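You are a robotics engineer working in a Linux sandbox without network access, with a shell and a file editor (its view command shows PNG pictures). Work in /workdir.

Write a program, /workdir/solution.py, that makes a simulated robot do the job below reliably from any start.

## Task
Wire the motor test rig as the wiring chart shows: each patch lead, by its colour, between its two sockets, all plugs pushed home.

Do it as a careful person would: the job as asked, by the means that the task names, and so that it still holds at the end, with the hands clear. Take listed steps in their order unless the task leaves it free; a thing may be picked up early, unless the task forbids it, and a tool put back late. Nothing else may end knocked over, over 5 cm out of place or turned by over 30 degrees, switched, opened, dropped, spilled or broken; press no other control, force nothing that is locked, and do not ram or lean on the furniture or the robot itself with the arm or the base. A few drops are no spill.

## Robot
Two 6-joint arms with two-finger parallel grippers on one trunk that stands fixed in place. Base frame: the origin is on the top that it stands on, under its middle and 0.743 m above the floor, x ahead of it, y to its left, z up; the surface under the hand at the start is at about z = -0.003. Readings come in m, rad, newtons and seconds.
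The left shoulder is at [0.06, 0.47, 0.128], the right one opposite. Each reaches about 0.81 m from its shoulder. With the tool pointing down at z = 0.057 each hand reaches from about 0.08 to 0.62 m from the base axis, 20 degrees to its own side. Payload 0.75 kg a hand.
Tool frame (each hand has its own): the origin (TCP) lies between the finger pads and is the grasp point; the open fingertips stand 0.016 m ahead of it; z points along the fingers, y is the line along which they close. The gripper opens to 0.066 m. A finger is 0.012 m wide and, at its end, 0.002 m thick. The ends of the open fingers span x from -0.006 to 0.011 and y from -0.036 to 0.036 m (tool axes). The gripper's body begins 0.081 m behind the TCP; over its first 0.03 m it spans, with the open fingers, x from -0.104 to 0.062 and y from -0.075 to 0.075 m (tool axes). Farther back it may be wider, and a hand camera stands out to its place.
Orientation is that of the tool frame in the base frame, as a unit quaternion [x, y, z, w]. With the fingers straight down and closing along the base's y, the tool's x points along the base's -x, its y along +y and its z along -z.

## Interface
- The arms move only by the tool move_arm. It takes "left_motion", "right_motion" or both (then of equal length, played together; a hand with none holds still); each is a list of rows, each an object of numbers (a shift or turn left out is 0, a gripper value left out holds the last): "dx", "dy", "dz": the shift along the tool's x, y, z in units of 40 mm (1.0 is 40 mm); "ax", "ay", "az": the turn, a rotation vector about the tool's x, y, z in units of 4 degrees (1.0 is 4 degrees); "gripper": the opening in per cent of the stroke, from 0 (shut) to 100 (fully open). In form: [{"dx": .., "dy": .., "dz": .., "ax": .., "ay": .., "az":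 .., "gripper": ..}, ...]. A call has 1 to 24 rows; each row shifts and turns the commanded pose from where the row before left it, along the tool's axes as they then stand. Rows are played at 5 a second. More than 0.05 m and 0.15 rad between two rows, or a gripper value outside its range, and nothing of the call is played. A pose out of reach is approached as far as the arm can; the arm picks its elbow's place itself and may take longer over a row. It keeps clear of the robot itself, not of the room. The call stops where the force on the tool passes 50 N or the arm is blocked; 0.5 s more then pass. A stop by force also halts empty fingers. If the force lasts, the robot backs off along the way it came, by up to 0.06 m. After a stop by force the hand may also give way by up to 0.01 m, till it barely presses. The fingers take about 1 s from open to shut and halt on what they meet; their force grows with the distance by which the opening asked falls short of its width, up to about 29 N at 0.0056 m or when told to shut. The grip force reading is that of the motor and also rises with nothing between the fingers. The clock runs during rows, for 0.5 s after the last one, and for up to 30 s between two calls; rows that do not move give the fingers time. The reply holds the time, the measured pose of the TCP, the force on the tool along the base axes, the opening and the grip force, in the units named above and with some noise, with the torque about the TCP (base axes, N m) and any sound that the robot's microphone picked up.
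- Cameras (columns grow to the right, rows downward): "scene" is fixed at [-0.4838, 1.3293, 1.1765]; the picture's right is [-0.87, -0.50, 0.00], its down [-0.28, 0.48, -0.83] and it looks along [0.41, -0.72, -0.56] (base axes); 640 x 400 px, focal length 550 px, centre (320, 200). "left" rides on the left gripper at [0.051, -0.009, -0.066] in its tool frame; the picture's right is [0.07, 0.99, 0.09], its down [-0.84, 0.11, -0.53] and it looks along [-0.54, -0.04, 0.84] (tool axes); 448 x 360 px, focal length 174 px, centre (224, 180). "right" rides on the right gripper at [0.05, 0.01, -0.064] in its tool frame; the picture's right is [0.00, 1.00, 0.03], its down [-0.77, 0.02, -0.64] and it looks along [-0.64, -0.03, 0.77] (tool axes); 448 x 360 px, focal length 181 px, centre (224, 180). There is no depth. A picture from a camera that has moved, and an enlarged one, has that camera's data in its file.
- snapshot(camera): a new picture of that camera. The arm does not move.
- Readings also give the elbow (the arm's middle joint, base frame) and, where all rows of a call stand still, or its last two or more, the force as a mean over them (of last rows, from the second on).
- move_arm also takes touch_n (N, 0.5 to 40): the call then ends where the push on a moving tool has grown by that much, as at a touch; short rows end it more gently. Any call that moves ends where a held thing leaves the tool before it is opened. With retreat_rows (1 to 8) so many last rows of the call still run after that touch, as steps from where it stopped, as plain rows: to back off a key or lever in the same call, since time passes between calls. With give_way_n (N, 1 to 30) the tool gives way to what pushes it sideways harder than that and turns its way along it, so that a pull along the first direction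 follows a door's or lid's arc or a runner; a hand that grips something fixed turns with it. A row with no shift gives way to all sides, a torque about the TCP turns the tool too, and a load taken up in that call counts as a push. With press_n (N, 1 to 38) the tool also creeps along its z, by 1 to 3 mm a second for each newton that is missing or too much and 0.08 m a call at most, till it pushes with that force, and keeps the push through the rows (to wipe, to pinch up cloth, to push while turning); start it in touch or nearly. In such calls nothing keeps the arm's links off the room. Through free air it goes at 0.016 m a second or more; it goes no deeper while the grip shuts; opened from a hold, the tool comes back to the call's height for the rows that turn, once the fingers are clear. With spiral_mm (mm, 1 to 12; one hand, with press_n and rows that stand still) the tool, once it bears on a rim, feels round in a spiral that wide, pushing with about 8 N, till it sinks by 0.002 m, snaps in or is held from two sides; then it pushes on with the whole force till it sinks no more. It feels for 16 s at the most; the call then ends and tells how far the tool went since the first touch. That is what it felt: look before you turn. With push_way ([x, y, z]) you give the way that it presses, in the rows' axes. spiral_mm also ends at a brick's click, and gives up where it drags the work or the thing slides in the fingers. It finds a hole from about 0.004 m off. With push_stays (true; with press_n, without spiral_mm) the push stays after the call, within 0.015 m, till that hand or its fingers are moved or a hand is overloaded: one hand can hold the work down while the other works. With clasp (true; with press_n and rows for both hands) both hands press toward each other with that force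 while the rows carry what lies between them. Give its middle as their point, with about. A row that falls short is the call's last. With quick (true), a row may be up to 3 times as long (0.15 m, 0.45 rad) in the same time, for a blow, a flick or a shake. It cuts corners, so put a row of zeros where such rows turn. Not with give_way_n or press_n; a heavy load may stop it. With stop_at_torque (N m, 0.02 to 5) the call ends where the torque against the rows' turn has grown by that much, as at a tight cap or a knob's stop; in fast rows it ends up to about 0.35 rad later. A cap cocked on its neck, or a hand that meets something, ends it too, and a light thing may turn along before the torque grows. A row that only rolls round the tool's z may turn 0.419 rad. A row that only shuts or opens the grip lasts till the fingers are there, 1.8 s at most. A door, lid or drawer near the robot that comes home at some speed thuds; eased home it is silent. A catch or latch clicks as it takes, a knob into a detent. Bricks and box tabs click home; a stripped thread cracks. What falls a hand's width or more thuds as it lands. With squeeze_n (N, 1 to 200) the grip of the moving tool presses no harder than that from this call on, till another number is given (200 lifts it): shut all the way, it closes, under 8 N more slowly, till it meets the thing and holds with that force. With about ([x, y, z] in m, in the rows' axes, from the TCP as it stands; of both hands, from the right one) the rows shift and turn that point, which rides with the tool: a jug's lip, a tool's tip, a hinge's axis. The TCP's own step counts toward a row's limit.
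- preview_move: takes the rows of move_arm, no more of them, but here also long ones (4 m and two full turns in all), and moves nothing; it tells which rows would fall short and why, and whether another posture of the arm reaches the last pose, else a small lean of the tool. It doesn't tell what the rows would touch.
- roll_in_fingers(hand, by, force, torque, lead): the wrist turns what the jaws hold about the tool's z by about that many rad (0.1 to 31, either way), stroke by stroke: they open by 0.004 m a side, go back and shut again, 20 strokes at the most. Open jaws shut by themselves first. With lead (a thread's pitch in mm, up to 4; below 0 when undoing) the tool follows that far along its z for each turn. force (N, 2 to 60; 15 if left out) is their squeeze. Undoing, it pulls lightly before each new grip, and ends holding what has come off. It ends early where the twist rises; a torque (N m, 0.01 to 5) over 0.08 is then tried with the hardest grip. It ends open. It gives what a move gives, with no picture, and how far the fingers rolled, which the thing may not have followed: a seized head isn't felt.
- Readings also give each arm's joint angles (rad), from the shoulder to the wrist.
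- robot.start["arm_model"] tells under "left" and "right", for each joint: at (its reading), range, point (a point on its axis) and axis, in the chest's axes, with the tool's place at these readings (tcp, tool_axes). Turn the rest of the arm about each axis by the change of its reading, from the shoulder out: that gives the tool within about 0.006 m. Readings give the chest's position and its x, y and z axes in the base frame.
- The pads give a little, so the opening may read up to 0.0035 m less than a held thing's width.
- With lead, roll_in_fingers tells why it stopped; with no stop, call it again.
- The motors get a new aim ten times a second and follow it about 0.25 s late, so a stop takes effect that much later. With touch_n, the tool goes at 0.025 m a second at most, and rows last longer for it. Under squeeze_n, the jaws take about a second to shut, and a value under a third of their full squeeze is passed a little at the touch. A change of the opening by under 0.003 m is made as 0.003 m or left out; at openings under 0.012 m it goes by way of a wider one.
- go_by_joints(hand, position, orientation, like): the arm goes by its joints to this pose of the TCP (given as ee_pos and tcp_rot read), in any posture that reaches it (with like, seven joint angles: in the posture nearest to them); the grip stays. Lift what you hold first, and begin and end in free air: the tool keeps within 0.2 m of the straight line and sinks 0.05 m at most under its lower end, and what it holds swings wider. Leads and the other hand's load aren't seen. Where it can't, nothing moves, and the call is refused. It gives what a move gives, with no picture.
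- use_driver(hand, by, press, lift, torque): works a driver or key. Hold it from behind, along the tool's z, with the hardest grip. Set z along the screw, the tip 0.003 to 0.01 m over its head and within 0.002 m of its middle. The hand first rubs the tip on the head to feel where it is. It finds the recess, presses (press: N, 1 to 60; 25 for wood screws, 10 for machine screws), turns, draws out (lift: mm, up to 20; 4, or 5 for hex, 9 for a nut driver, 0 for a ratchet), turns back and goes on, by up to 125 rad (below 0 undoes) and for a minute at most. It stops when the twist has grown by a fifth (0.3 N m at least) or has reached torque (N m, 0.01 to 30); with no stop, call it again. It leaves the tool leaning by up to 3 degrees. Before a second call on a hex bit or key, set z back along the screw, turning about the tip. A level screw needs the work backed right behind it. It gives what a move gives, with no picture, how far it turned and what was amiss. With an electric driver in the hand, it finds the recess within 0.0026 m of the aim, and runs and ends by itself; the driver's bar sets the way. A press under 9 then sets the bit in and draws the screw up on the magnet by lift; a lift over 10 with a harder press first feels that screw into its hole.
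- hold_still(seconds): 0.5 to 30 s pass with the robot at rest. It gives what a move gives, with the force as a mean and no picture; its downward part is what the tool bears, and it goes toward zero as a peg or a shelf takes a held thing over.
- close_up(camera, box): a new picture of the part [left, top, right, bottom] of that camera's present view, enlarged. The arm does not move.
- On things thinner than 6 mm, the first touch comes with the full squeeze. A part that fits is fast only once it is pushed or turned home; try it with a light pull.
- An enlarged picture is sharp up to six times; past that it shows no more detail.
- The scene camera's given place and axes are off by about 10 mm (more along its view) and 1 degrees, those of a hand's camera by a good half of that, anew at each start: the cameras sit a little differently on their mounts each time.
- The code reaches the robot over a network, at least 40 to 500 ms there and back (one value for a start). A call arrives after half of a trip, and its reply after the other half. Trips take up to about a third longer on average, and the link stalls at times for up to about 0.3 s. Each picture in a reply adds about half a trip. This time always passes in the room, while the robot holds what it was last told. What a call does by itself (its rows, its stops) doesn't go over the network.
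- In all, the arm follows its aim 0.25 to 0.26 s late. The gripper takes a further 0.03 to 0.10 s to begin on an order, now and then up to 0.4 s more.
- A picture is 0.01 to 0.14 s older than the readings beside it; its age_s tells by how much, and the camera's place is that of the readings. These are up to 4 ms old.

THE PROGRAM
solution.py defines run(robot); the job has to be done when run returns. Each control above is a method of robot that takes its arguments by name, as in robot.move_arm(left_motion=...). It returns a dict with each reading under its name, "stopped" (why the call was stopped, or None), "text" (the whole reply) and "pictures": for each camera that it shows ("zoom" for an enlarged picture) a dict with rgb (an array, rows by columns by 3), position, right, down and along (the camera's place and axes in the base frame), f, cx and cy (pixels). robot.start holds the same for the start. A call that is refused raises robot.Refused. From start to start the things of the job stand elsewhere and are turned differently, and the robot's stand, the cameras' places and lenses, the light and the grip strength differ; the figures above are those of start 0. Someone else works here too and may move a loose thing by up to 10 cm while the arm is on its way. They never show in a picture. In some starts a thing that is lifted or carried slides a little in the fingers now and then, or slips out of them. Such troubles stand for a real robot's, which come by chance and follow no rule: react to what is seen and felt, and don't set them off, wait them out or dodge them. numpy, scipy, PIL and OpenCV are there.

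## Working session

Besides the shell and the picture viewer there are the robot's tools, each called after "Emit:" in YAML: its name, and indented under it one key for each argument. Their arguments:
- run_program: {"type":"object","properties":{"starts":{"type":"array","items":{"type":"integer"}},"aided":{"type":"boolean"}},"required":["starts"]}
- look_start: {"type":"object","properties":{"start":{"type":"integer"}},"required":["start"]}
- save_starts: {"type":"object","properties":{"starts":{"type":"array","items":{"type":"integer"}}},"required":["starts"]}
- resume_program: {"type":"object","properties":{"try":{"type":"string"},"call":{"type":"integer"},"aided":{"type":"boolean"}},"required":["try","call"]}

Start 0 reads:
time_s: 0.0
left_ee_pos: [0.3963, 0.4697, 0.2857]
left_tcp_rot: [0.003, 1.0, 0.001, -0.01]
left_contact_force: [0.9, 0.8, -0.3]
left_torque: [0.02, 0.07, 0.0]
left_width: 0.066
left_grip_force: 0.1
left_joint angles: [0.002, -0.047, 0.0, 1.433, -0.002, 1.775, -0.005]
left_elbow: [0.1049, 0.4702, 0.431]
right_ee_pos: [0.3507, -0.3604, 0.292]
right_tcp_rot: [-0.001, 1.0, -0.004, -0.008]
right_contact_force: [0.7, 0.2, -0.2]
right_torque: [0.02, -0.03, -0.02]
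right_width: 0.066
right_grip_force: 0.0
right_joint angles: [0.361, -0.131, 0.0, 1.504, -0.002, 1.785, 0.36]
right_elbow: [0.0789, -0.4631, 0.4332]
chest position: [0.0, -0.0001, 0.1281]
chest axes: [[1.0, 0.0, 0.0], [0.0, 1.0, 0.0], [0.0, 0.0, 1.0]]
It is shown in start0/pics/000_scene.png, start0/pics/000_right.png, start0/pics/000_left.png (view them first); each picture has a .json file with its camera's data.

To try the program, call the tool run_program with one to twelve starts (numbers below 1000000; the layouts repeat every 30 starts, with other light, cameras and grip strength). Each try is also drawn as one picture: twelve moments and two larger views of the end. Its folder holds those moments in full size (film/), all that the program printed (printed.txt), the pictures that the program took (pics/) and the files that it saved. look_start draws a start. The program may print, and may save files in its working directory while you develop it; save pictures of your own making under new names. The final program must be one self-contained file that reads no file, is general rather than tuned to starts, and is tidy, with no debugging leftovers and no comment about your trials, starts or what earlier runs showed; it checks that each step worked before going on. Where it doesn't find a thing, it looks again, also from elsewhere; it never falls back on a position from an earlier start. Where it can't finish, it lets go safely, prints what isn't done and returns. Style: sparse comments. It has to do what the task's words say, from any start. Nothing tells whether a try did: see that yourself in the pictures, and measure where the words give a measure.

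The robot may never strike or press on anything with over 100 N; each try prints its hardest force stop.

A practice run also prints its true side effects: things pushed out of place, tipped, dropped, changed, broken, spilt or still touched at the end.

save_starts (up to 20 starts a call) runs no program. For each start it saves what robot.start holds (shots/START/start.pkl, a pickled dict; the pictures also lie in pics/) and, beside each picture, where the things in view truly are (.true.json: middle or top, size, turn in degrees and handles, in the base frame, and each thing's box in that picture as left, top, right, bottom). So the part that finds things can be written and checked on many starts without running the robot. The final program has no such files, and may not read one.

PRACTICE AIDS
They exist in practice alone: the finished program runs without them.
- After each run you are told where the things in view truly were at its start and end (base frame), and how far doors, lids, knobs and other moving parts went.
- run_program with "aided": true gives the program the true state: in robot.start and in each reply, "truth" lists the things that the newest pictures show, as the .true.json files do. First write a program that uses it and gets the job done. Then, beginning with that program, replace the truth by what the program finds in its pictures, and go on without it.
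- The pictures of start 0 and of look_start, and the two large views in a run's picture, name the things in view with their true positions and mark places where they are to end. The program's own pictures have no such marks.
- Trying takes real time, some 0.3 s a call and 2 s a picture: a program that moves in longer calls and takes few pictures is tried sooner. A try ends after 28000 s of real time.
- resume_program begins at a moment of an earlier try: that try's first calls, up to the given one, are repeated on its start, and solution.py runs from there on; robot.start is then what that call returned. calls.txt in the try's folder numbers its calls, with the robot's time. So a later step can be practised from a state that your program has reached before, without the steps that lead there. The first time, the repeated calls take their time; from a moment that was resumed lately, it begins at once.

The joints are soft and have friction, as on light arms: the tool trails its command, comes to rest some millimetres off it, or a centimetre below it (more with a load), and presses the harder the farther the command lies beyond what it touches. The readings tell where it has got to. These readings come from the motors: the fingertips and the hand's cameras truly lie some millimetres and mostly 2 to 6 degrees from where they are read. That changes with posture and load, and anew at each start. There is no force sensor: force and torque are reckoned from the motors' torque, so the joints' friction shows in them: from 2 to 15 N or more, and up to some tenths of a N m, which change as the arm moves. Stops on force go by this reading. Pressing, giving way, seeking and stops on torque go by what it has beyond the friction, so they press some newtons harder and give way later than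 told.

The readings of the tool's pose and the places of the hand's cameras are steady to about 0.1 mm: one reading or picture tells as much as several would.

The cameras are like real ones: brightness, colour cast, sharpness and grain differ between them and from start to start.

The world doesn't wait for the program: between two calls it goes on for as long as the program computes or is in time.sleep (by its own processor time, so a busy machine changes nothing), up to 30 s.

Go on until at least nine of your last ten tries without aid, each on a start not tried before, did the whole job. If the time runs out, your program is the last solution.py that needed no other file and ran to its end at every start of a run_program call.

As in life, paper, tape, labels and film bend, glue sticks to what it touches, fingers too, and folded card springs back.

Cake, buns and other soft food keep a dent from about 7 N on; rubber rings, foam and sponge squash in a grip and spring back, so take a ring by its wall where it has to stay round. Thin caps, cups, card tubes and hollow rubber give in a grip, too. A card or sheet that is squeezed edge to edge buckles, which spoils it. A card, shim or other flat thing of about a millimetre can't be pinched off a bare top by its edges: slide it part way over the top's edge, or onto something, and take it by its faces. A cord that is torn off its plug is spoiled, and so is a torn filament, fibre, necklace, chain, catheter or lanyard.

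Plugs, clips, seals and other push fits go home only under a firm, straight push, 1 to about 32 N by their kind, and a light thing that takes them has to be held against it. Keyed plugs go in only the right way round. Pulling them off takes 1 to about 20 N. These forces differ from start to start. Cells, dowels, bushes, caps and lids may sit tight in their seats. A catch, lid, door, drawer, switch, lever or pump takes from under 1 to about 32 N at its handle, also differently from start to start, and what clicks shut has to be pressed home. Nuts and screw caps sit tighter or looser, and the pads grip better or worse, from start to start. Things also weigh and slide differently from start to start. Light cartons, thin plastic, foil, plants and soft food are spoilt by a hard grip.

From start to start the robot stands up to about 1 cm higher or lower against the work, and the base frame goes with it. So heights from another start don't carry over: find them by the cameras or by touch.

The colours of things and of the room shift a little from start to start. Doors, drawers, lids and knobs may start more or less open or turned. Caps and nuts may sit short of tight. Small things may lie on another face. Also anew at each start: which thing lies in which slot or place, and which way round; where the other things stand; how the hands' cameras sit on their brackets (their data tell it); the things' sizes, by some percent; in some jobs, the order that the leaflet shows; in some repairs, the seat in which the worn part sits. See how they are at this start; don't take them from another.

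```bash
cd /workdir && ls -laR . | head -50 && cat start0/pics/*.json; nproc; free -g; python3 -V; pip list 2>/dev/null
```

```text
.:
total 16
drwxr-xr-x  4 agent agent 4096 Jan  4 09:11 .
drwxr-xr-x 22 root  root  4096 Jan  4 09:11 ..
drwxr-xr-x  2 agent agent 4096 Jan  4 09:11 pics
drwxr-xr-x  3 agent agent 4096 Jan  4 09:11 start0

./pics:
total 8
drwxr-xr-x 2 agent agent 4096 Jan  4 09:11 .
drwxr-xr-x 4 agent agent 4096 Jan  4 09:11 ..

./start0:
total 12
drwxr-xr-x 3 agent agent 4096 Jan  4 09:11 .
drwxr-xr-x 4 agent agent 4096 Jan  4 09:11 ..
drwxr-xr-x 2 agent agent 4096 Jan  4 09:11 pics

./start0/pics:
total 800
drwxr-xr-x 2 agent agent   4096 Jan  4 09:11 .
drwxr-xr-x 3 agent agent   4096 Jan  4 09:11 ..
-rw-r--r-- 1 agent agent    199 Jan  1  1970 000_left.json
-rw-r--r-- 1 agent agent 227657 Jan  1  1970 000_left.png
-rw-r--r-- 1 agent agent    201 Jan  1  1970 000_right.json
-rw-r--r-- 1 agent agent 216930 Jan  1  1970 000_right.png
-rw-r--r-- 1 agent agent    199 Jan  1  1970 000_scene.json
-rw-r--r-- 1 agent agent 352197 Jan  1  1970 000_scene.png
{"position": [0.3455, 0.4618, 0.352], "right": [-0.0707, 0.9936, -0.0877], "down": [0.8501, 0.1061, 0.5158], "along": [0.5218, -0.0381, -0.8522], "f": 173.5, "cx": 224.0, "cy": 180.0, "age_s": 0.098}{"position": [0.3019, -0.3502, 0.3572], "right": [-0.0007, 0.9992, -0.0412], "down": [0.7801, 0.0263, 0.6251], "along": [0.6256, -0.0316, -0.7795], "f": 180.6, "cx": 224.0, "cy": 180.0, "age_s": 0.105}{"position": [-0.4838, 1.3293, 1.1765], "right": [-0.8685, -0.4957, 0.0], "down": [-0.2756, 0.4828, -0.8312], "along": [0.412, -0.7219, -0.5559], "f": 549.5, "cx": 320.0, "cy": 200.0, "age_s": 0.109}2
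               total        used        free      shared  buff/cache   available
Mem:               3           0           3           0           0           3
Swap:              0           0           0
Python 3.13.15
```

View /workdir/start0/pics/000_scene.png

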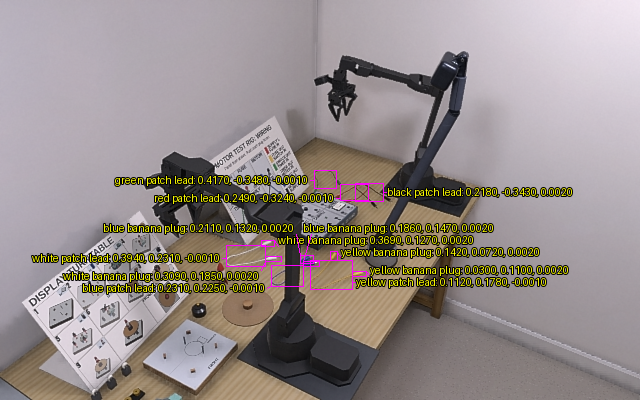

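View /workdir/start0/pics/000_right.png

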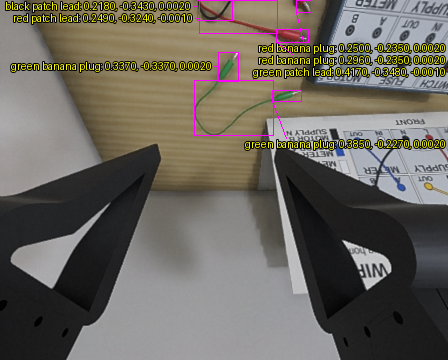

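View /workdir/start0/pics/000_left.png

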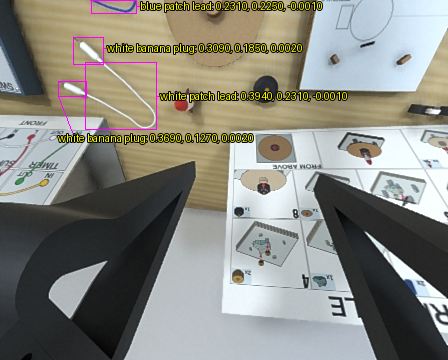

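Emit:
save_starts:
  starts: [0,1,2,3,4,5,6,7,8,9]

```text
shots/0: start.pkl, pics/000_scene.true.json, pics/000_right.true.json, pics/000_left.true.json
shots/1: start.pkl, pics/000_scene.true.json, pics/000_right.true.json, pics/000_left.true.json
shots/2: start.pkl, pics/000_scene.true.json, pics/000_right.true.json, pics/000_left.true.json
shots/3: start.pkl, pics/000_scene.true.json, pics/000_right.true.json, pics/000_left.true.json
shots/4: start.pkl, pics/000_scene.true.json, pics/000_right.true.json, pics/000_left.true.json
shots/5: start.pkl, pics/000_scene.true.json, pics/000_right.true.json, pics/000_left.true.json
shots/6: start.pkl, pics/000_scene.true.json, pics/000_right.true.json, pics/000_left.true.json
shots/7: start.pkl, pics/000_scene.true.json, pics/000_right.true.json, pics/000_left.true.json
shots/8: start.pkl, pics/000_scene.true.json, pics/000_right.true.json, pics/000_left.true.json
shots/9: start.pkl, pics/000_scene.true.json, pics/000_right.true.json, pics/000_left.true.json
```

Emit:
look_start:
  start: 1

```text
time_s: 0.0
left_ee_pos: [0.3947, 0.4685, 0.202]
left_tcp_rot: [0.0, 1.0, 0.001, -0.009]
left_contact_force: [-0.1, 0.6, -0.4]
left_torque: [0.0, 0.0, 0.0]
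left_width: 0.0661
left_grip_force: 0.0
left_joint angles: [0.005, -0.065, 0.0, 1.735, -0.002, 1.492, 0.005]
left_elbow: [0.1001, 0.47, 0.4311]
right_ee_pos: [0.2682, -0.2316, 0.3323]
right_tcp_rot: [-0.002, 1.0, -0.007, -0.007]
right_contact_force: [0.6, 0.1, 0.6]
right_torque: [-0.04, -0.01, 0.0]
right_width: 0.0661
right_grip_force: 0.0
right_joint angles: [0.852, -0.072, 0.0, 1.3, 0.002, 1.934, 0.848]
right_elbow: [0.0851, -0.441, 0.4318]
chest position: [-0.0, -0.0001, 0.128]
chest axes: [[1.0, -0.0002, 0.0], [0.0002, 1.0, 0.0], [0.0, 0.0, 1.0]]
pictures: runs/002_start1/pics/000_scene.png, runs/002_start1/pics/000_right.png, runs/002_start1/pics/000_left.png
```

```bash
cd /workdir && ls -R shots/0 runs; cat shots/0/pics/000_scene.true.json; echo; cat shots/0/pics/000_right.true.json; python3 -c "
import pickle
d=pickle.load(open('shots/0/start.pkl','rb'))
for k,v in d.items():
    if k!='pictures': print(k,v)
print({k:{a:(b if a!='rgb' else b.shape) for a,b in v.items()} for k,v in d['pictures'].items()})
"
```

```text
runs:
002_start1

runs/002_start1:
pics

runs/002_start1/pics:
000_left.json
000_left.png
000_right.json
000_right.png
000_scene.json
000_scene.png

shots/0:
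pics
start.pkl

shots/0/pics:
000_left.json
000_left.png
000_left.true.json
000_right.json
000_right.png
000_right.true.json
000_scene.json
000_scene.png
000_scene.true.json
{"time_s": 0.0, "things": [{"name": "red patch lead", "centre": [0.249, -0.324, -0.001], "corners": [[0.224, -0.372, -0.002], [0.256, -0.378, -0.002], [0.291, -0.26, 0.002], [0.234, -0.254, 0.002]], "top_z": 0.003, "box": [340, 184, 368, 200]}, {"name": "red banana plug", "centre": [0.25, -0.235, 0.002], "size": [0.012, 0.012, 0.053], "yaw": -40.0, "tilt": 90, "foot_top_z": [-0.006, 0.01]}, {"name": "red banana plug", "centre": [0.296, -0.235, 0.002], "size": [0.012, 0.012, 0.053], "yaw": -11.0, "tilt": 90, "foot_top_z": [-0.006, 0.01]}, {"name": "yellow patch lead", "centre": [0.112, 0.178, -0.001], "corners": [[0.045, 0.13, 0.002], [0.14, 0.098, 0.002], [0.145, 0.223, -0.002], [0.111, 0.233, -0.002]], "top_z": 0.003, "box": [310, 260, 352, 289]}, {"name": "yellow banana plug", "centre": [0.03, 0.11, 0.002], "size": [0.012, 0.012, 0.053], "yaw": -37.0, "tilt": 90, "foot_top_z": [-0.006, 0.01], "box": [352, 271, 366, 276]}, {"name": "yellow banana plug", "centre": [0.142, 0.072, 0.002], "size": [0.012, 0.012, 0.053], "yaw": 4.0, "tilt": 90, "foot_top_z": [-0.006, 0.01], "box": [330, 251, 337, 260]}, {"name": "green patch lead", "centre": [0.417, -0.348, -0.001], "corners": [[0.356, -0.354, 0.002], [0.413, -0.404, -0.002], [0.461, -0.371, -0.002], [0.392, -0.251, 0.002]], "top_z": 0.003, "box": [314, 170, 336, 188]}, {"name": "green banana plug", "centre": [0.337, -0.337, 0.002], "size": [0.012, 0.012, 0.053], "yaw": 51.0, "tilt": 90, "foot_top_z": [-0.006, 0.01]}, {"name": "green banana plug", "centre": [0.385, -0.227, 0.002], "size": [0.012, 0.012, 0.053], "yaw": 16.0, "tilt": 90, "foot_top_z": [-0.006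, 0.01]}, {"name": "white patch lead", "centre": [0.394, 0.231, -0.001], "corners": [[0.326, 0.204, 0.002], [0.379, 0.15, 0.002], [0.441, 0.259, -0.002], [0.417, 0.284, -0.002]], "top_z": 0.003, "box": [226, 245, 265, 266]}, {"name": "white banana plug", "centre": [0.309, 0.185, 0.002], "size": [0.012, 0.012, 0.053], "yaw": -43.0, "tilt": 90, "foot_top_z": [-0.006, 0.01], "box": [265, 256, 281, 261]}, {"name": "white banana plug", "centre": [0.369, 0.127, 0.002], "size": [0.012, 0.012, 0.053], "yaw": -23.0, "tilt": 90, "foot_top_z": [-0.006, 0.01], "box": [261, 240, 274, 246]}, {"name": "blue patch lead", "centre": [0.231, 0.225, -0.001], "corners": [[0.204, 0.165, 0.002], [0.22, 0.156, 0.002], [0.255, 0.277, -0.002], [0.228, 0.283, -0.002]], "top_z": 0.003, "box": [271, 265, 303, 286]}, {"name": "blue banana plug", "centre": [0.186, 0.147, 0.002], "size": [0.012, 0.012, 0.053], "yaw": -45.0, "tilt": 90, "foot_top_z": [-0.006, 0.01], "box": [303, 261, 319, 266]}, {"name": "blue banana plug", "centre": [0.211, 0.132, 0.002], "size": [0.012, 0.012, 0.053], "yaw": -21.0, "tilt": 90, "foot_top_z": [-0.006, 0.01], "box": [300, 255, 313, 263]}, {"name": "black patch lead", "centre": [0.218, -0.343, 0.002], "corners": [[0.143, -0.34, 0.002], [0.262, -0.378, 0.002], [0.273, -0.355, 0.002], [0.171, -0.284, 0.002]], "top_z": 0.003, "box": [355, 183, 383, 201]}]}
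{"time_s": 0.0, "things": [{"name": "red patch lead", "centre": [0.249, -0.324, -0.001], "corners": [[0.224, -0.372, -0.002], [0.256, -0.378, -0.002], [0.291, -0.26, 0.002], [0.234, -0.254, 0.002]], "top_z": 0.003, "box": [199, 0, 277, 33]}, {"name": "red banana plug", "centre": [0.25, -0.235, 0.002], "size": [0.012, 0.012, 0.053], "yaw": -40.0, "tilt": 90, "foot_top_z": [-0.006, 0.01], "box": [296, 0, 311, 12]}, {"name": "red banana plug", "centre": [0.296, -0.235, 0.002], "size": [0.012, 0.012, 0.053], "yaw": -11.0, "tilt": 90, "foot_top_z": [-0.006, 0.01], "box": [276, 29, 308, 42]}, {"name": "yellow patch lead", "centre": [0.112, 0.178, -0.001], "corners": [[0.045, 0.13, 0.002], [0.14, 0.098, 0.002], [0.145, 0.223, -0.002], [0.111, 0.233, -0.002]], "top_z": 0.003}, {"name": "yellow banana plug", "centre": [0.03, 0.11, 0.002], "size": [0.012, 0.012, 0.053], "yaw": -37.0, "tilt": 90, "foot_top_z": [-0.006, 0.01]}, {"name": "yellow banana plug", "centre": [0.142, 0.072, 0.002], "size": [0.012, 0.012, 0.053], "yaw": 4.0, "tilt": 90, "foot_top_z": [-0.006, 0.01]}, {"name": "green patch lead", "centre": [0.417, -0.348, -0.001], "corners": [[0.356, -0.354, 0.002], [0.413, -0.404, -0.002], [0.461, -0.371, -0.002], [0.392, -0.251, 0.002]], "top_z": 0.003, "box": [194, 80, 273, 135]}, {"name": "green banana plug", "centre": [0.337, -0.337, 0.002], "size": [0.012, 0.012, 0.053], "yaw": 51.0, "tilt": 90, "foot_top_z": [-0.006, 0.01], "box": [218, 52, 238, 81]}, {"name": "green banana plug", "centre": [0.385, -0.227, 0.002], "size": [0.012, 0.012, 0.053], "yaw": 16.0, "tilt": 90, "foot_top_z": [-0.006, 0.01], "box": [272, 90, 301, 101]}, {"name": "white patch lead", "centre": [0.394, 0.231, -0.001], "corners": [[0.326, 0.204, 0.002], [0.379, 0.15, 0.002], [0.441, 0.259, -0.002],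 [0.417, 0.284, -0.002]], "top_z": 0.003}, {"name": "white banana plug", "centre": [0.309, 0.185, 0.002], "size": [0.012, 0.012, 0.053], "yaw": -43.0, "tilt": 90, "foot_top_z": [-0.006, 0.01]}, {"name": "white banana plug", "centre": [0.369, 0.127, 0.002], "size": [0.012, 0.012, 0.053], "yaw": -23.0, "tilt": 90, "foot_top_z": [-0.006, 0.01]}, {"name": "blue patch lead", "centre": [0.231, 0.225, -0.001], "corners": [[0.204, 0.165, 0.002], [0.22, 0.156, 0.002], [0.255, 0.277, -0.002], [0.228, 0.283, -0.002]], "top_z": 0.003}, {"name": "blue banana plug", "centre": [0.186, 0.147, 0.002], "size": [0.012, 0.012, 0.053], "yaw": -45.0, "tilt": 90, "foot_top_z": [-0.006, 0.01]}, {"name": "blue banana plug", "centre": [0.211, 0.132, 0.002], "size": [0.012, 0.012, 0.053], "yaw": -21.0, "tilt": 90, "foot_top_z": [-0.006, 0.01]}, {"name": "black patch lead", "centre": [0.218, -0.343, 0.002], "corners": [[0.143, -0.34, 0.002], [0.262, -0.378, 0.002], [0.273, -0.355, 0.002], [0.171, -0.284, 0.002]], "top_z": 0.003, "box": [197, 0, 232, 20]}]}stopped None
text time_s: 0.0
left_ee_pos: [0.3963, 0.4697, 0.2857]
left_tcp_rot: [0.003, 1.0, 0.001, -0.01]
left_contact_force: [0.9, 0.8, -0.3]
left_torque: [0.02, 0.07, 0.0]
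left_width: 0.066
left_grip_force: 0.1
left_joint angles: [0.002, -0.047, 0.0, 1.433, -0.002, 1.775, -0.005]
left_elbow: [0.1049, 0.4702, 0.431]
right_ee_pos: [0.3507, -0.3604, 0.292]
right_tcp_rot: [-0.001, 1.0, -0.004, -0.008]
right_contact_force: [0.7, 0.2, -0.2]
right_torque: [0.02, -0.03, -0.02]
right_width: 0.066
right_grip_force: 0.0
right_joint angles: [0.361, -0.131, 0.0, 1.504, -0.002, 1.785, 0.36]
right_elbow: [0.0789, -0.4631, 0.4332]
chest position: [0.0, -0.0001, 0.1281]
chest axes: [[1.0, 0.0, 0.0], [0.0, 1.0, 0.0], [0.0, 0.0, 1.0]]
time_s 0.0
left_ee_pos [0.3963, 0.4697, 0.2857]
left_tcp_rot [0.003, 1.0, 0.001, -0.01]
left_contact_force [0.9, 0.8, -0.3]
left_torque [0.02, 0.07, 0.0]
left_width 0.066
left_grip_force 0.1
left_joint angles [0.002, -0.047, 0.0, 1.433, -0.002, 1.775, -0.005]
left_elbow [0.1049, 0.4702, 0.431]
right_ee_pos [0.3507, -0.3604, 0.292]
right_tcp_rot [-0.001, 1.0, -0.004, -0.008]
right_contact_force [0.7, 0.2, -0.2]
right_torque [0.02, -0.03, -0.02]
right_width 0.066
right_grip_force 0.0
right_joint angles [0.361, -0.131, 0.0, 1.504, -0.002, 1.785, 0.36]
right_elbow [0.0789, -0.4631, 0.4332]
chest position [0.0, -0.0001, 0.1281]
chest axes [[1.0, 0.0, 0.0], [0.0, 1.0, 0.0], [0.0, 0.0, 1.0]]
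arm_model {'left': {'at': [0.00175, -0.0473, 0.0, 1.43361, -0.00175, 1.7757, -0.00541], 'range': [[-3.05433, 3.05433], [-1.81514, 1.22173], [0.0, 0.0], [0.03491, 3.10669], [-3.05433, 3.05433], [-1.8326, 2.19911], [-3.05433, 3.05433]], 'point': [[0.06, 0.47, -0.048], [0.06, 0.47, 0.0], [0.06, 0.47, 0.0], [0.1053, 0.4699, 0.3025], [0.3019, 0.4696, 0.3392], [0.4002, 0.4694, 0.3575], [0.3981, 0.4696, 0.2528]], 'axis': [[0.0, 0.0, -1.0], [0.0018, 1.0, 0.0], [0.0, 0.0, 0.0], [0.0018, 1.0, 0.0], [-0.983, 0.0017, -0.1834], [0.0014, 1.0, 0.0017], [0.0205, -0.0017, 0.9998]], 'slides': [False, False, False, False, False, False, False], 'tcp': [0.3962, 0.4697, 0.1578], 'tool_axes': [[-0.9998, 0.0061, 0.0197], [0.0061, 1.0, 0.0016], [-0.0197, 0.0017, -0.9998]]}, 'right': {'at': [0.36181, -0.1309, 0.0, 1.50465, -0.00244, 1.78565, 0.35884], 'range': [[-3.05433, 3.05433], [-1.81514, 1.22173], [0.0, 0.0], [0.03491, 3.10669], [-3.05433, 3.05433], [-1.8326, 2.19911], [-3.05433, 3.05433]], 'point': [[0.06, -0.47, -0.048], [0.06, -0.47, 0.0], [0.06, -0.47, 0.0], [0.0786, -0.463, 0.3052], [0.262, -0.3935, 0.3444], [0.3538, -0.3588, 0.364], [0.3521, -0.3597, 0.2592]], 'axis': [[0.0, 0.0, 1.0], [-0.3539, 0.9353, 0.0], [0.0, 0.0, 0.0], [-0.3539, 0.9353, 0.0], [0.9172, 0.3471, 0.1957], [-0.3535, 0.9354, -0.0024], [-0.0158, -0.0085, -0.9998]], 'slides': [False, False, False, False, False, False, False], 'tcp': [0.3507, -0.3605, 0.1642], 'tool_axes': [[-0.9999, -0.0016, 0.015], [-0.0017, 1.0, -0.0085], [-0.015, -0.0085, -0.9999]]}}
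{'scene': {'position': array([-0.4838,  1.3293,  1.1765]), 'right': array([-0.8685, -0.4957,  0.    ]), 'down': array([-0.2756,  0.4828, -0.8312]), 'along': array([ 0.412 , -0.7219, -0.5559]), 'f': 549.5, 'cx': 320.0, 'cy': 200.0, 'age_s': 0.109, 'rgb': (400, 640, 3)}, 'right': {'position': array([ 0.3019, -0.3502,  0.3572]), 'right': array([-7.000e-04,  9.992e-01, -4.120e-02]), 'down': array([0.7801, 0.0263, 0.6251]), 'along': array([ 0.6256, -0.0316, -0.7795]), 'f': 180.6, 'cx': 224.0, 'cy': 180.0, 'age_s': 0.105, 'rgb': (360, 448, 3)}, 'left': {'position': array([0.3455, 0.4618, 0.352 ]), 'right': array([-0.0707,  0.9936, -0.0877]), 'down': array([0.8501, 0.1061, 0.5158]), 'along': array([ 0.5218, -0.0381, -0.8522]), 'f': 173.5, 'cx': 224.0, 'cy': 180.0, 'age_s': 0.098, 'rgb': (360, 448, 3)}}
```

View /workdir/runs/002_start1/pics/000_scene.png

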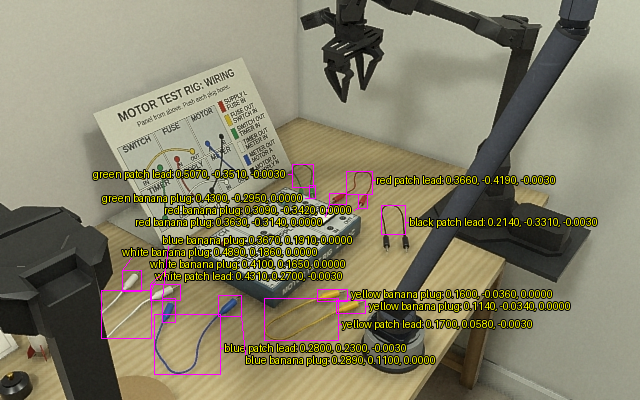

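```bash
cd /workdir && mkdir -p tmp && python3 -c "
import cv2,numpy as np,json
ims=[cv2.imread(f'shots/{i}/pics/000_scene.png') for i in range(10)]
for i in range(10): print(i,open(f'shots/{i}/pics/000_scene.json').read())
cv2.imwrite('tmp/a.png',np.vstack([np.hstack(ims[i:i+3]) for i in (0,3,6)]))
print(cv2.__version__)
import scipy,PIL;print(scipy.__version__,PIL.__version__,np.__version__)
"; fc-list | head; find / -name "*.ttf" 2>/dev/null | head; which gcc tesseract
```

```text
0 {"position": [-0.4838, 1.3293, 1.1765], "right": [-0.8685, -0.4957, 0.0], "down": [-0.2756, 0.4828, -0.8312], "along": [0.412, -0.7219, -0.5559], "f": 549.5, "cx": 320.0, "cy": 200.0, "age_s": 0.109}
1 {"position": [-0.3076, 0.5999, 0.7165], "right": [-0.7686, -0.6397, 0.0], "down": [-0.3515, 0.4223, -0.8355], "along": [0.5345, -0.6422, -0.5494], "f": 549.5, "cx": 320.0, "cy": 200.0, "age_s": 0.088}
2 {"position": [0.0759, 0.4507, 0.8882], "right": [-0.8849, -0.4658, 0.0], "down": [-0.3819, 0.7255, -0.5726], "along": [0.2667, -0.5067, -0.8198], "f": 469.7, "cx": 320.0, "cy": 200.0, "age_s": 0.132}
3 {"position": [-0.1839, -0.5084, 0.7972], "right": [0.8034, -0.5954, 0.0], "down": [-0.4376, -0.5904, -0.6782], "along": [0.4038, 0.5449, -0.7349], "f": 546.2, "cx": 320.0, "cy": 200.0, "age_s": 0.102}
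4 {"position": [-0.0541, -0.2337, 0.9655], "right": [0.6009, -0.7993, 0.0], "down": [-0.7441, -0.5594, -0.3652], "along": [0.2919, 0.2194, -0.9309], "f": 447.6, "cx": 320.0, "cy": 200.0, "age_s": 0.113}
5 {"position": [-0.3473, 0.5486, 0.3712], "right": [-0.6312, -0.7757, 0.0], "down": [-0.2134, 0.1737, -0.9614], "along": [0.7457, -0.6068, -0.2751], "f": 549.5, "cx": 320.0, "cy": 200.0, "age_s": 0.085}
6 {"position": [-0.3297, 0.4192, 0.6738], "right": [-0.5758, -0.8176, 0.0], "down": [-0.4971, 0.3501, -0.7939], "along": [0.6491, -0.4571, -0.6081], "f": 544.9, "cx": 320.0, "cy": 200.0, "age_s": 0.05}
7 {"position": [-0.0596, -0.0692, 0.9862], "right": [0.1092, -0.994, 0.0], "down": [-0.9141, -0.1004, -0.3928], "along": [0.3904, 0.0429, -0.9196], "f": 549.5, "cx": 320.0, "cy": 200.0, "age_s": 0.068}
8 {"position": [0.2056, 0.7199, 0.4632], "right": [-0.9975, -0.0705, 0.0], "down": [-0.0331, 0.4684, -0.8829], "along": [0.0622, -0.8807, -0.4696], "f": 526.2, "cx": 320.0, "cy": 200.0, "age_s": 0.117}
9 {"position": [-0.5947, 1.581, 1.3178], "right": [-0.8933, -0.4494, 0.0], "down": [-0.2451, 0.4872, -0.8382], "along": [0.3767, -0.7488, -0.5453], "f": 549.5, "cx": 320.0, "cy": 200.0, "age_s": 0.021}
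4.12.0
1.16.1 12.3.0 2.3.5
which: no gcc in (/usr/local/sbin:/usr/local/bin:/usr/sbin:/usr/bin:/sbin:/bin)
which: no tesseract in (/usr/local/sbin:/usr/local/bin:/usr/sbin:/usr/bin:/sbin:/bin)
```

View /workdir/tmp/a.png

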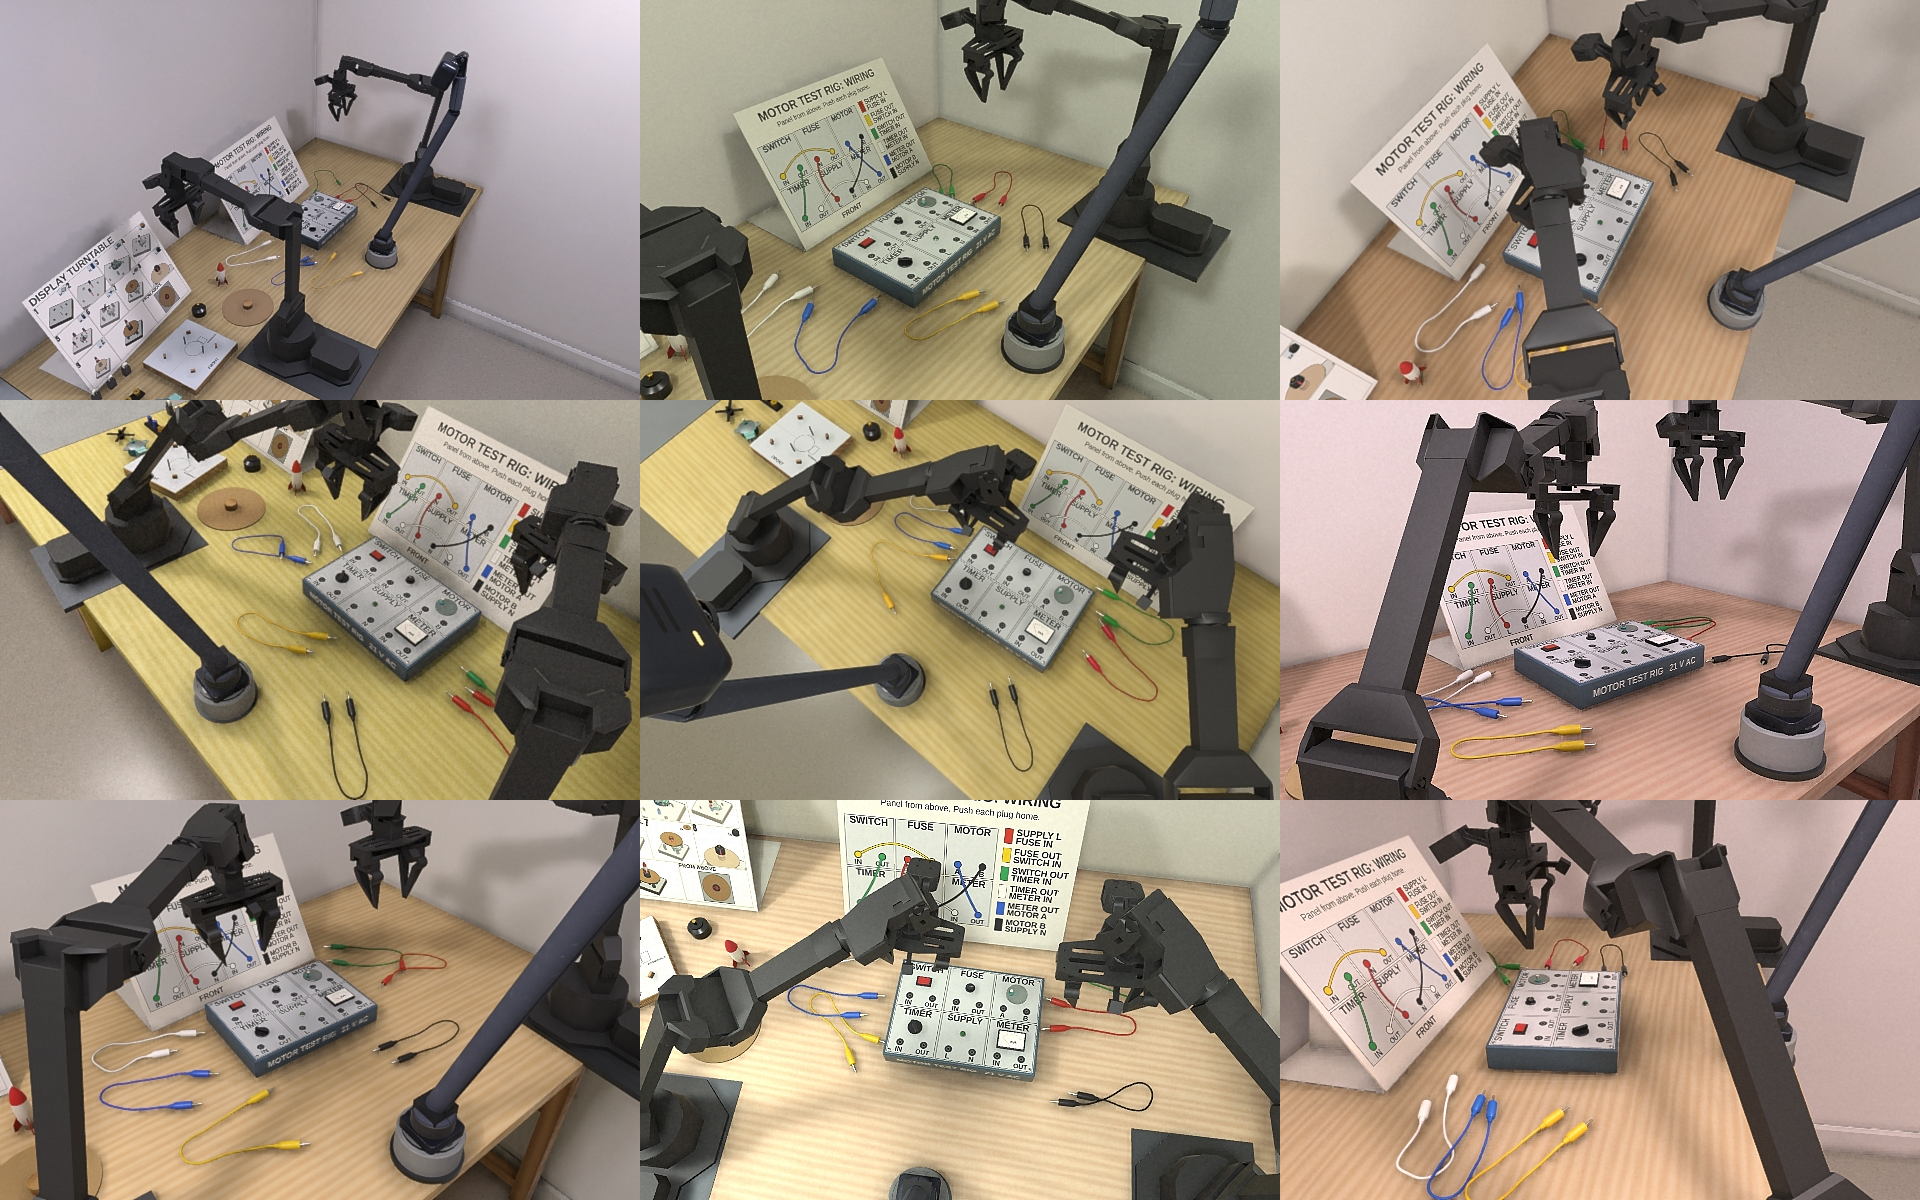

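Emit:
save_starts:
  starts: [10,11,12,13,14,15,16,17,18,19]

```text
shots/10: start.pkl, pics/000_scene.true.json, pics/000_right.true.json, pics/000_left.true.json
shots/11: start.pkl, pics/000_scene.true.json, pics/000_right.true.json, pics/000_left.true.json
shots/12: start.pkl, pics/000_scene.true.json, pics/000_right.true.json, pics/000_left.true.json
shots/13: start.pkl, pics/000_scene.true.json, pics/000_right.true.json, pics/000_left.true.json
shots/14: start.pkl, pics/000_scene.true.json, pics/000_right.true.json, pics/000_left.true.json
shots/15: start.pkl, pics/000_scene.true.json, pics/000_right.true.json, pics/000_left.true.json
shots/16: start.pkl, pics/000_scene.true.json, pics/000_right.true.json, pics/000_left.true.json
shots/17: start.pkl, pics/000_scene.true.json, pics/000_right.true.json, pics/000_left.true.json
shots/18: start.pkl, pics/000_scene.true.json, pics/000_right.true.json, pics/000_left.true.json
shots/19: start.pkl, pics/000_scene.true.json, pics/000_right.true.json, pics/000_left.true.json
```

```bash
cd /workdir && cat > solution.py <<'EOF'
import numpy as np, time, pickle, os, inspect
def run(robot):
    print([a for a in dir(robot) if not a.startswith('_')])
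    def show(tag, r, t):
        print(tag, 'real %.2f'%(time.time()-t), {k:v for k,v in r.items() if k in('time_s','stopped','right_ee_pos','right_tcp_rot','right_contact_force')}, {k:(v['rgb'].shape,v['f'],v['cx'],v['cy']) for k,v in r.get('pictures',{}).items()})
    t=time.time(); r=robot.close_up(camera='scene', box=[380,80,560,230]); show('cu',r,t); print(r['text']); print(r.keys())
    t=time.time(); r=robot.close_up(camera='scene', box=[235,155,415,290]); show('cu',r,t)
    t=time.time(); r=robot.close_up(camera='scene', box=[405,185,465,240]); show('cu',r,t)
    t=time.time(); r=robot.move_arm(right_motion=[{'dz':-0.5}]*2); show('mv',r,t); print(r['text'])
    for i in range(3):
        t=time.time(); r=robot.move_arm(right_motion=[{}]*2); show('still',r,t)
    for i in range(6):
        t=time.time(); r=robot.move_arm(right_motion=[{'dx':0.025}]); show('1mm',r,t)
    for i in range(6):
        t=time.time(); r=robot.move_arm(right_motion=[{'dx':-0.025}]); show('-1mm',r,t)
    t=time.time(); r=robot.move_arm(right_motion=[{'dz':0.05}]*20); show('mv20',r,t)
    t=time.time(); r=robot.hold_still(seconds=5); show('hold',r,t)
    t=time.time(); r=robot.snapshot(camera='right'); show('snap',r,t); print(r['text'])
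    t=time.time(); r=robot.preview_move(right_motion=[{'dx':-20}]); print(r)
EOF
```

```text
(no output)
```

Emit:
run_program:
  starts: [7]
  aided: true

```text
start 7: the program ran to its end; ended at 28 s after 23 calls; force stops 0; side effects: none; picture: runs/004_start7/film.png
truly, at the start (base frame, m): red patch lead middle [0.37, -0.312, 0.001]; red banana plug middle [0.344, -0.216, 0.004], turned 9.0 degrees; red banana plug middle [0.4, -0.215, 0.004], turned -14.0 degrees; yellow patch lead middle [0.317, 0.222, 0.001]; yellow banana plug middle [0.234, 0.168, 0.004], turned -60.0 degrees; yellow banana plug middle [0.28, 0.133, 0.004], turned -12.0 degrees; green patch lead middle [0.468, -0.35, 0.001]; green banana plug middle [0.473, -0.235, 0.004], turned -27.0 degrees; green banana plug middle [0.534, -0.299, 0.004], turned 5.0 degrees; white patch lead middle [0.456, 0.271, 0.001]; white banana plug middle [0.455, 0.168, 0.004], turned 14.0 degrees; white banana plug middle [0.484, 0.185, 0.004], turned -4.0 degrees; blue patch lead middle [0.349, 0.262, 0.002]; blue banana plug middle [0.324, 0.179, 0.005], turned 6.0 degrees; blue banana plug middle [0.37, 0.154, 0.004], turned 6.0 degrees; black patch lead middle [0.221, -0.347, 0.001]
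truly, at the end (base frame, m): red patch lead middle [0.37, -0.312, 0.001]; red banana plug middle [0.344, -0.216, 0.004], turned 9.0 degrees; red banana plug middle [0.4, -0.215, 0.004], turned -14.0 degrees; yellow patch lead middle [0.317, 0.222, 0.001]; yellow banana plug middle [0.234, 0.168, 0.004], turned -60.0 degrees; yellow banana plug middle [0.28, 0.133, 0.004], turned -12.0 degrees; green patch lead middle [0.468, -0.35, 0.001]; green banana plug middle [0.473, -0.235, 0.004], turned -27.0 degrees; green banana plug middle [0.534, -0.299, 0.004], turned 5.0 degrees; white patch lead middle [0.456, 0.271, 0.001]; white banana plug middle [0.455, 0.168, 0.004], turned 14.0 degrees; white banana plug middle [0.484, 0.185, 0.004], turned -4.0 degrees; blue patch lead middle [0.349, 0.262, 0.002]; blue banana plug middle [0.324, 0.179, 0.005], turned 6.0 degrees; blue banana plug middle [0.37, 0.154, 0.004], turned 6.0 degrees; black patch lead middle [0.221, -0.347, 0.001]
0.367, 0.0], [0.381, -0.367, 0.0], [0.394, -0.242, 0.004]], 'top_z': 0.005}, {'name': 'red banana plug', 'centre': [0.344, -0.216, 0.004], 'size': [0.013, 0.013, 0.057], 'yaw': 9.0, 'tilt': 90, 'foot_top_z': [-0.004, 0.013]}, {'name': 'red banana plug', 'centre': [0.4, -0.215, 0.004], 'size': [0.013, 0.013, 0.057], 'yaw': -14.0, 'tilt': 90, 'foot_top_z': [-0.004, 0.013]}, {'name': 'yellow patch lead', 'centre': [0.317, 0.222, 0.001], 'corners': [[0.258, 0.182, 0.004], [0.285, 0.16, 0.004], [0.365, 0.254, 0.0], [0.342, 0.274, 0.0]], 'top_z': 0.005}, {'name': 'yellow banana plug', 'centre': [0.234, 0.168, 0.004], 'size': [0.013, 0.013, 0.057], 'yaw': -60.0, 'tilt': 90, 'foot_top_z': [-0.004, 0.013]}, {'name': 'yellow banana plug', 'centre': [0.28, 0.133, 0.004], 'size': [0.013, 0.013, 0.057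], 'yaw': -12.0, 'tilt': 90, 'foot_top_z': [-0.004, 0.013]}, {'name': 'green patch lead', 'centre': [0.468, -0.35, 0.001], 'corners': [[0.428, -0.378, 0.0], [0.453, -0.4, 0.0], [0.537, -0.327, 0.004], [0.46, -0.26, 0.004]], 'top_z': 0.005}, {'name': 'green banana plug', 'centre': [0.473, -0.235, 0.004], 'size': [0.013, 0.013, 0.057], 'yaw': -27.0, 'tilt': 90, 'foot_top_z': [-0.004, 0.013]}, {'name': 'green banana plug', 'centre': [0.534, -0.299, 0.004], 'size': [0.013, 0.013, 0.057], 'yaw': 5.0, 'tilt': 90, 'foot_top_z': [-0.004, 0.013]}, {'name': 'white patch lead', 'centre': [0.456, 0.271, 0.001], 'corners': [[0.427, 0.319, 0.0], [0.449, 0.194, 0.004], [0.487, 0.212, 0.004], [0.461, 0.328, 0.0]], 'top_z': 0.005}, {'name': 'white banana plug', 'centre': [0.455, 0.168, 0.004], 'size': [0.013, 0.013, 0.057], 'yaw': 14.0, 'tilt': 90, 'foot_top_z': [-0.004, 0.013]}, {'name': 'white banana plug', 'centre': [0.484, 0.185, 0.004], 'size': [0.013, 0.013, 0.057], 'yaw': -4.0, 'tilt': 90, 'foot_top_z': [-0.004, 0.013]}, {'name': 'blue patch lead', 'centre': [0.349, 0.262, 0.002], 'corners': [[0.32, 0.207, 0.005], [0.367, 0.181, 0.004], [0.37, 0.315, 0.0], [0.339, 0.315, 0.0]], 'top_z': 0.005}, {'name': 'blue banana plug', 'centre': [0.324, 0.179, 0.005], 'size': [0.013, 0.013, 0.057], 'yaw': 6.0, 'tilt': 89, 'foot_top_z': [-0.005, 0.014]}, {'name': 'blue banana plug', 'centre': [0.37, 0.154, 0.004], 'size': [0.013, 0.013, 0.057], 'yaw': 6.0, 'tilt': 90, 'foot_top_z': [-0.004, 0.013]}, {'name': 'black patch lead', 'centre': [0.221, -0.347, 0.001], 'corners': [[0.199, -0.267, 0.004], [0.226, -0.4, 0.0], [0.254, -0.387, 0.0], [0.199, -0.267, 0.004]], 'top_z': 0.005}], 'pictures': {}}
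```

```bash
cd /workdir; ls -R runs/004_start7; cut -c1-420 runs/004_start7/printed.txt | head -70; cat runs/004_start7/calls.txt | cut -c1-150 | head -8
```

```text
runs/004_start7:
calls.txt
film
film.png
pics
printed.txt
solution.py

runs/004_start7/film:
00_0s.png
01_0s.png
02_6s.png
03_6s.png
04_11s.png
05_11s.png
06_17s.png
07_17s.png
08_28s.png
09_28s.png
10_28s.png
11_28s.png

runs/004_start7/pics:
000_left.json
000_left.png
000_right.json
000_right.png
000_scene.json
000_scene.png
001_zoom.json
001_zoom.png
002_zoom.json
002_zoom.png
003_zoom.json
003_zoom.png
026_right.json
026_right.png
['Refused', 'start']
cu real 0.59 {'stopped': None} {'zoom': ((400, 640, 3), 1465.3, -80.0, 320.0)}
2.67 times; it has an f, cx and cy of its own
dict_keys(['stopped', 'text', '2.67 times; it has an f, cx and cy of its own', 'truth', 'pictures'])
cu real 0.52 {'stopped': None} {'zoom': ((400, 640, 3), 1628.1, 305.2, 133.3)}
cu real 0.50 {'stopped': None} {'zoom': ((400, 640, 3), 3996.3, -516.4, 109.1)}
mv real 0.77 {'stopped': None, 'time_s': 2.2, 'right_ee_pos': [0.2678, -0.2314, 0.3524], 'right_tcp_rot': [-0.002, 1.0, -0.006, -0.004], 'right_contact_force': [-5.6, -6.1, -7.2]} {}
time_s: 2.2
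left_ee_pos: [0.3482, 0.0528, 0.2208]
left_tcp_rot: [0.003, 1.0, 0.009, -0.007]
left_contact_force: [8.5, -12.7, 6.0]
left_torque: [0.05, 0.11, 0.02]
left_width: 0.0659
left_grip_force: 0.1
left_joint angles: [0.965, 0.623, 0.0, 0.665, 0.002, 1.876, 0.958]
left_elbow: [0.187, 0.286, 0.3371]
right_ee_pos: [0.2678, -0.2314, 0.3524]
right_tcp_rot: [-0.002, 1.0, -0.006, -0.004]
right_contact_force: [-5.6, -6.1, -7.2]
right_torque: [0.05, -0.07, 0.0]
right_width: 0.0659
right_grip_force: 0.0
right_joint angles: [0.855, -0.049, 0.0, 1.203, 0.0, 2.004, 0.85]
right_elbow: [0.0902, -0.4361, 0.4307]
right joints allow a turn about the tool's z of: [2.094, -3.84]
chest position: [-0.0001, 0.0002, 0.1283]
chest axes: [[1.0, 0.0, 0.0], [0.0, 1.0, 0.0], [0.0, 0.0, 1.0]]
still real 0.68 {'stopped': None, 'time_s': 3.3, 'right_ee_pos': [0.2678, -0.2314, 0.3528], 'right_tcp_rot': [-0.002, 1.0, -0.006, -0.004], 'right_contact_force': [-5.7, -5.6, -7.8]} {}
still real 0.65 {'stopped': None, 'time_s': 4.5, 'right_ee_pos': [0.2678, -0.2314, 0.3528], 'right_tcp_rot': [-0.002, 1.0, -0.006, -0.004], 'right_contact_force': [-5.1, -5.9, -8.0]} {}
still real 0.62 {'stopped': None, 'time_s': 5.7, 'right_ee_pos': [0.2678, -0.2314, 0.3528], 'right_tcp_rot': [-0.002, 1.0, -0.006, -0.004], 'right_contact_force': [-5.8, -6.0, -8.4]} {}
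1mm real 0.75 {'stopped': None, 'time_s': 6.6, 'right_ee_pos': [0.2677, -0.2317, 0.3533], 'right_tcp_rot': [-0.002, 1.0, -0.006, -0.005], 'right_contact_force': [-3.6, -5.3, -5.7]} {}
1mm real 0.54 {'stopped': None, 'time_s': 7.6, 'right_ee_pos': [0.2677, -0.2317, 0.3533], 'right_tcp_rot': [-0.002, 1.0, -0.006, -0.005], 'right_contact_force': [-1.5, -3.0, -2.6]} {}
1mm real 0.58 {'stopped': None, 'time_s': 8.5, 'right_ee_pos': [0.2675, -0.2314, 0.3533], 'right_tcp_rot': [-0.001, 1.0, -0.006, -0.005], 'right_contact_force': [1.2, -1.4, -0.1]} {}
1mm real 0.62 {'stopped': None, 'time_s': 9.5, 'right_ee_pos': [0.2664, -0.2308, 0.3533], 'right_tcp_rot': [-0.002, 1.0, -0.006, -0.005], 'right_contact_force': [2.7, 1.7, 2.1]} {}
1mm real 0.55 {'stopped': None, 'time_s': 10.5, 'right_ee_pos': [0.2659, -0.2303, 0.3526], 'right_tcp_rot': [-0.002, 1.0, -0.007, -0.005], 'right_contact_force': [4.3, 4.7, 6.6]} {}
1mm real 0.53 {'stopped': None, 'time_s': 11.4, 'right_ee_pos': [0.2657, -0.2302, 0.3523], 'right_tcp_rot': [-0.001, 1.0, -0.007, -0.005], 'right_contact_force': [6.5, 5.3, 6.1]} {}
-1mm real 0.73 {'stopped': None, 'time_s': 12.4, 'right_ee_pos': [0.2655, -0.23, 0.3519], 'right_tcp_rot': [-0.001, 1.0, -0.008, -0.006], 'right_contact_force': [6.3, 5.3, 5.9]} {}
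-1mm real 0.56 {'stopped': None, 'time_s': 13.4, 'right_ee_pos': [0.2655, -0.23, 0.3519], 'right_tcp_rot': [-0.001, 1.0, -0.007, -0.006], 'right_contact_force': [3.1, 2.7, 2.9]} {}
-1mm real 0.56 {'stopped': None, 'time_s': 14.4, 'right_ee_pos': [0.2655, -0.23, 0.3519], 'right_tcp_rot': [-0.001, 1.0, -0.007, -0.006], 'right_contact_force': [1.0, 1.2, -0.6]} {}
-1mm real 0.55 {'stopped': None, 'time_s': 15.3, 'right_ee_pos': [0.2655, -0.23, 0.3519], 'right_tcp_rot': [-0.001, 1.0, -0.007, -0.006], 'right_contact_force': [-0.3, 1.0, 0.1]} {}
-1mm real 0.57 {'stopped': None, 'time_s': 16.3, 'right_ee_pos': [0.2656, -0.2303, 0.3522], 'right_tcp_rot': [-0.001, 1.0, -0.008, -0.006], 'right_contact_force': [-3.5, -2.5, -4.2]} {}
-1mm real 0.58 {'stopped': None, 'time_s': 17.2, 'right_ee_pos': [0.2666, -0.2308, 0.3525], 'right_tcp_rot': [-0.001, 1.0, -0.007, -0.005], 'right_contact_force': [-5.8, -5.3, -6.7]} {}
mv20 real 2.70 {'stopped': None, 'time_s': 22.0, 'right_ee_pos': [0.2697, -0.2285, 0.3117], 'right_tcp_rot': [-0.001, 1.0, -0.008, -0.007], 'right_contact_force': [5.6, 7.5, 5.5]} {}
hold real 2.83 {'stopped': None, 'time_s': 27.7, 'right_ee_pos': [0.2697, -0.2285, 0.3117], 'right_tcp_rot': [-0.001, 1.0, -0.008, -0.006], 'right_contact_force': [6.1, 7.0, 6.0]} {}
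snap real 0.52 {'stopped': None} {'right': ((360, 448, 3), 173.8, 224.0, 180.0)}
taken
{'stopped': None, 'text': 'right hand would fall short: row 1 (row 1: joint 5 at its end (1 is at the shoulder); short by 0.611 m and 0.0 rad; no clear posture reaches the last pose from here)', 'right hand would fall short': 'row 1 (row 1: joint 5 at its end (1 is at the shoulder); short by 0.611 m and 0.0 rad; no clear posture reaches the last pose from here)', 'truth': [{'name': 'red patch lead', 'centre': [0.37, 
1 0.2 s close_up
2 0.6 s close_up
3 0.9 s close_up
4 2.2 s move_arm
5 3.3 s move_arm
6 4.5 s move_arm
7 5.7 s move_arm
8 6.6 s move_arm
```

```bash
cd /workdir && cat > mont.py <<'EOF'
import sys,cv2,numpy as np
def mont(files,cols,out='tmp/a.png',h=None):
    ims=[cv2.imread(f) if isinstance(f,str) else f for f in files]
    if h: ims=[cv2.resize(i,(int(i.shape[1]*h/i.shape[0]),h),interpolation=cv2.INTER_AREA) for i in ims]
    H=max(i.shape[0] for i in ims);W=max(i.shape[1] for i in ims)
    rows=(len(ims)+cols-1)//cols
    o=np.zeros((rows*H,cols*W,3),np.uint8)
    for k,i in enumerate(ims):
        i=i.copy()
        if isinstance(files[k],str): cv2.putText(i,files[k].split('/')[-1][:-4],(3,12),0,0.45,(255,0,255),1)
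        o[k//cols*H:k//cols*H+i.shape[0],k%cols*W:k%cols*W+i.shape[1]]=i
    cv2.imwrite(out,o)
if __name__=='__main__':
    c=sys.argv[1].split(',')
    mont(sys.argv[2:],int(c[0]),h=int(c[1]) if len(c)>1 else None)
EOF
python3 mont.py 2 runs/004_start7/pics/00[123]_zoom.png runs/004_start7/film/11*.png; python3 -c "import mujoco; print(mujoco.__version__)"; python3 -c "import torch" ; python3 -c "import matplotlib; print('mpl')";python3 -c "import sklearn"; python3 -c "import numba"
```

```text
3.10.0Traceback (most recent call last):
  File "<string>", line 1, in <module>
    import torch
ModuleNotFoundError: No module named 'torch'
Traceback (most recent call last):
  File "<string>", line 1, in <module>
    import matplotlib; print('mpl')
    ^^^^^^^^^^^^^^^^^
ModuleNotFoundError: No module named 'matplotlib'
Traceback (most recent call last):
  File "<string>", line 1, in <module>
    import sklearn
ModuleNotFoundError: No module named 'sklearn'
Traceback (most recent call last):
  File "<string>", line 1, in <module>
    import numba
ModuleNotFoundError: No module named 'numba'
```

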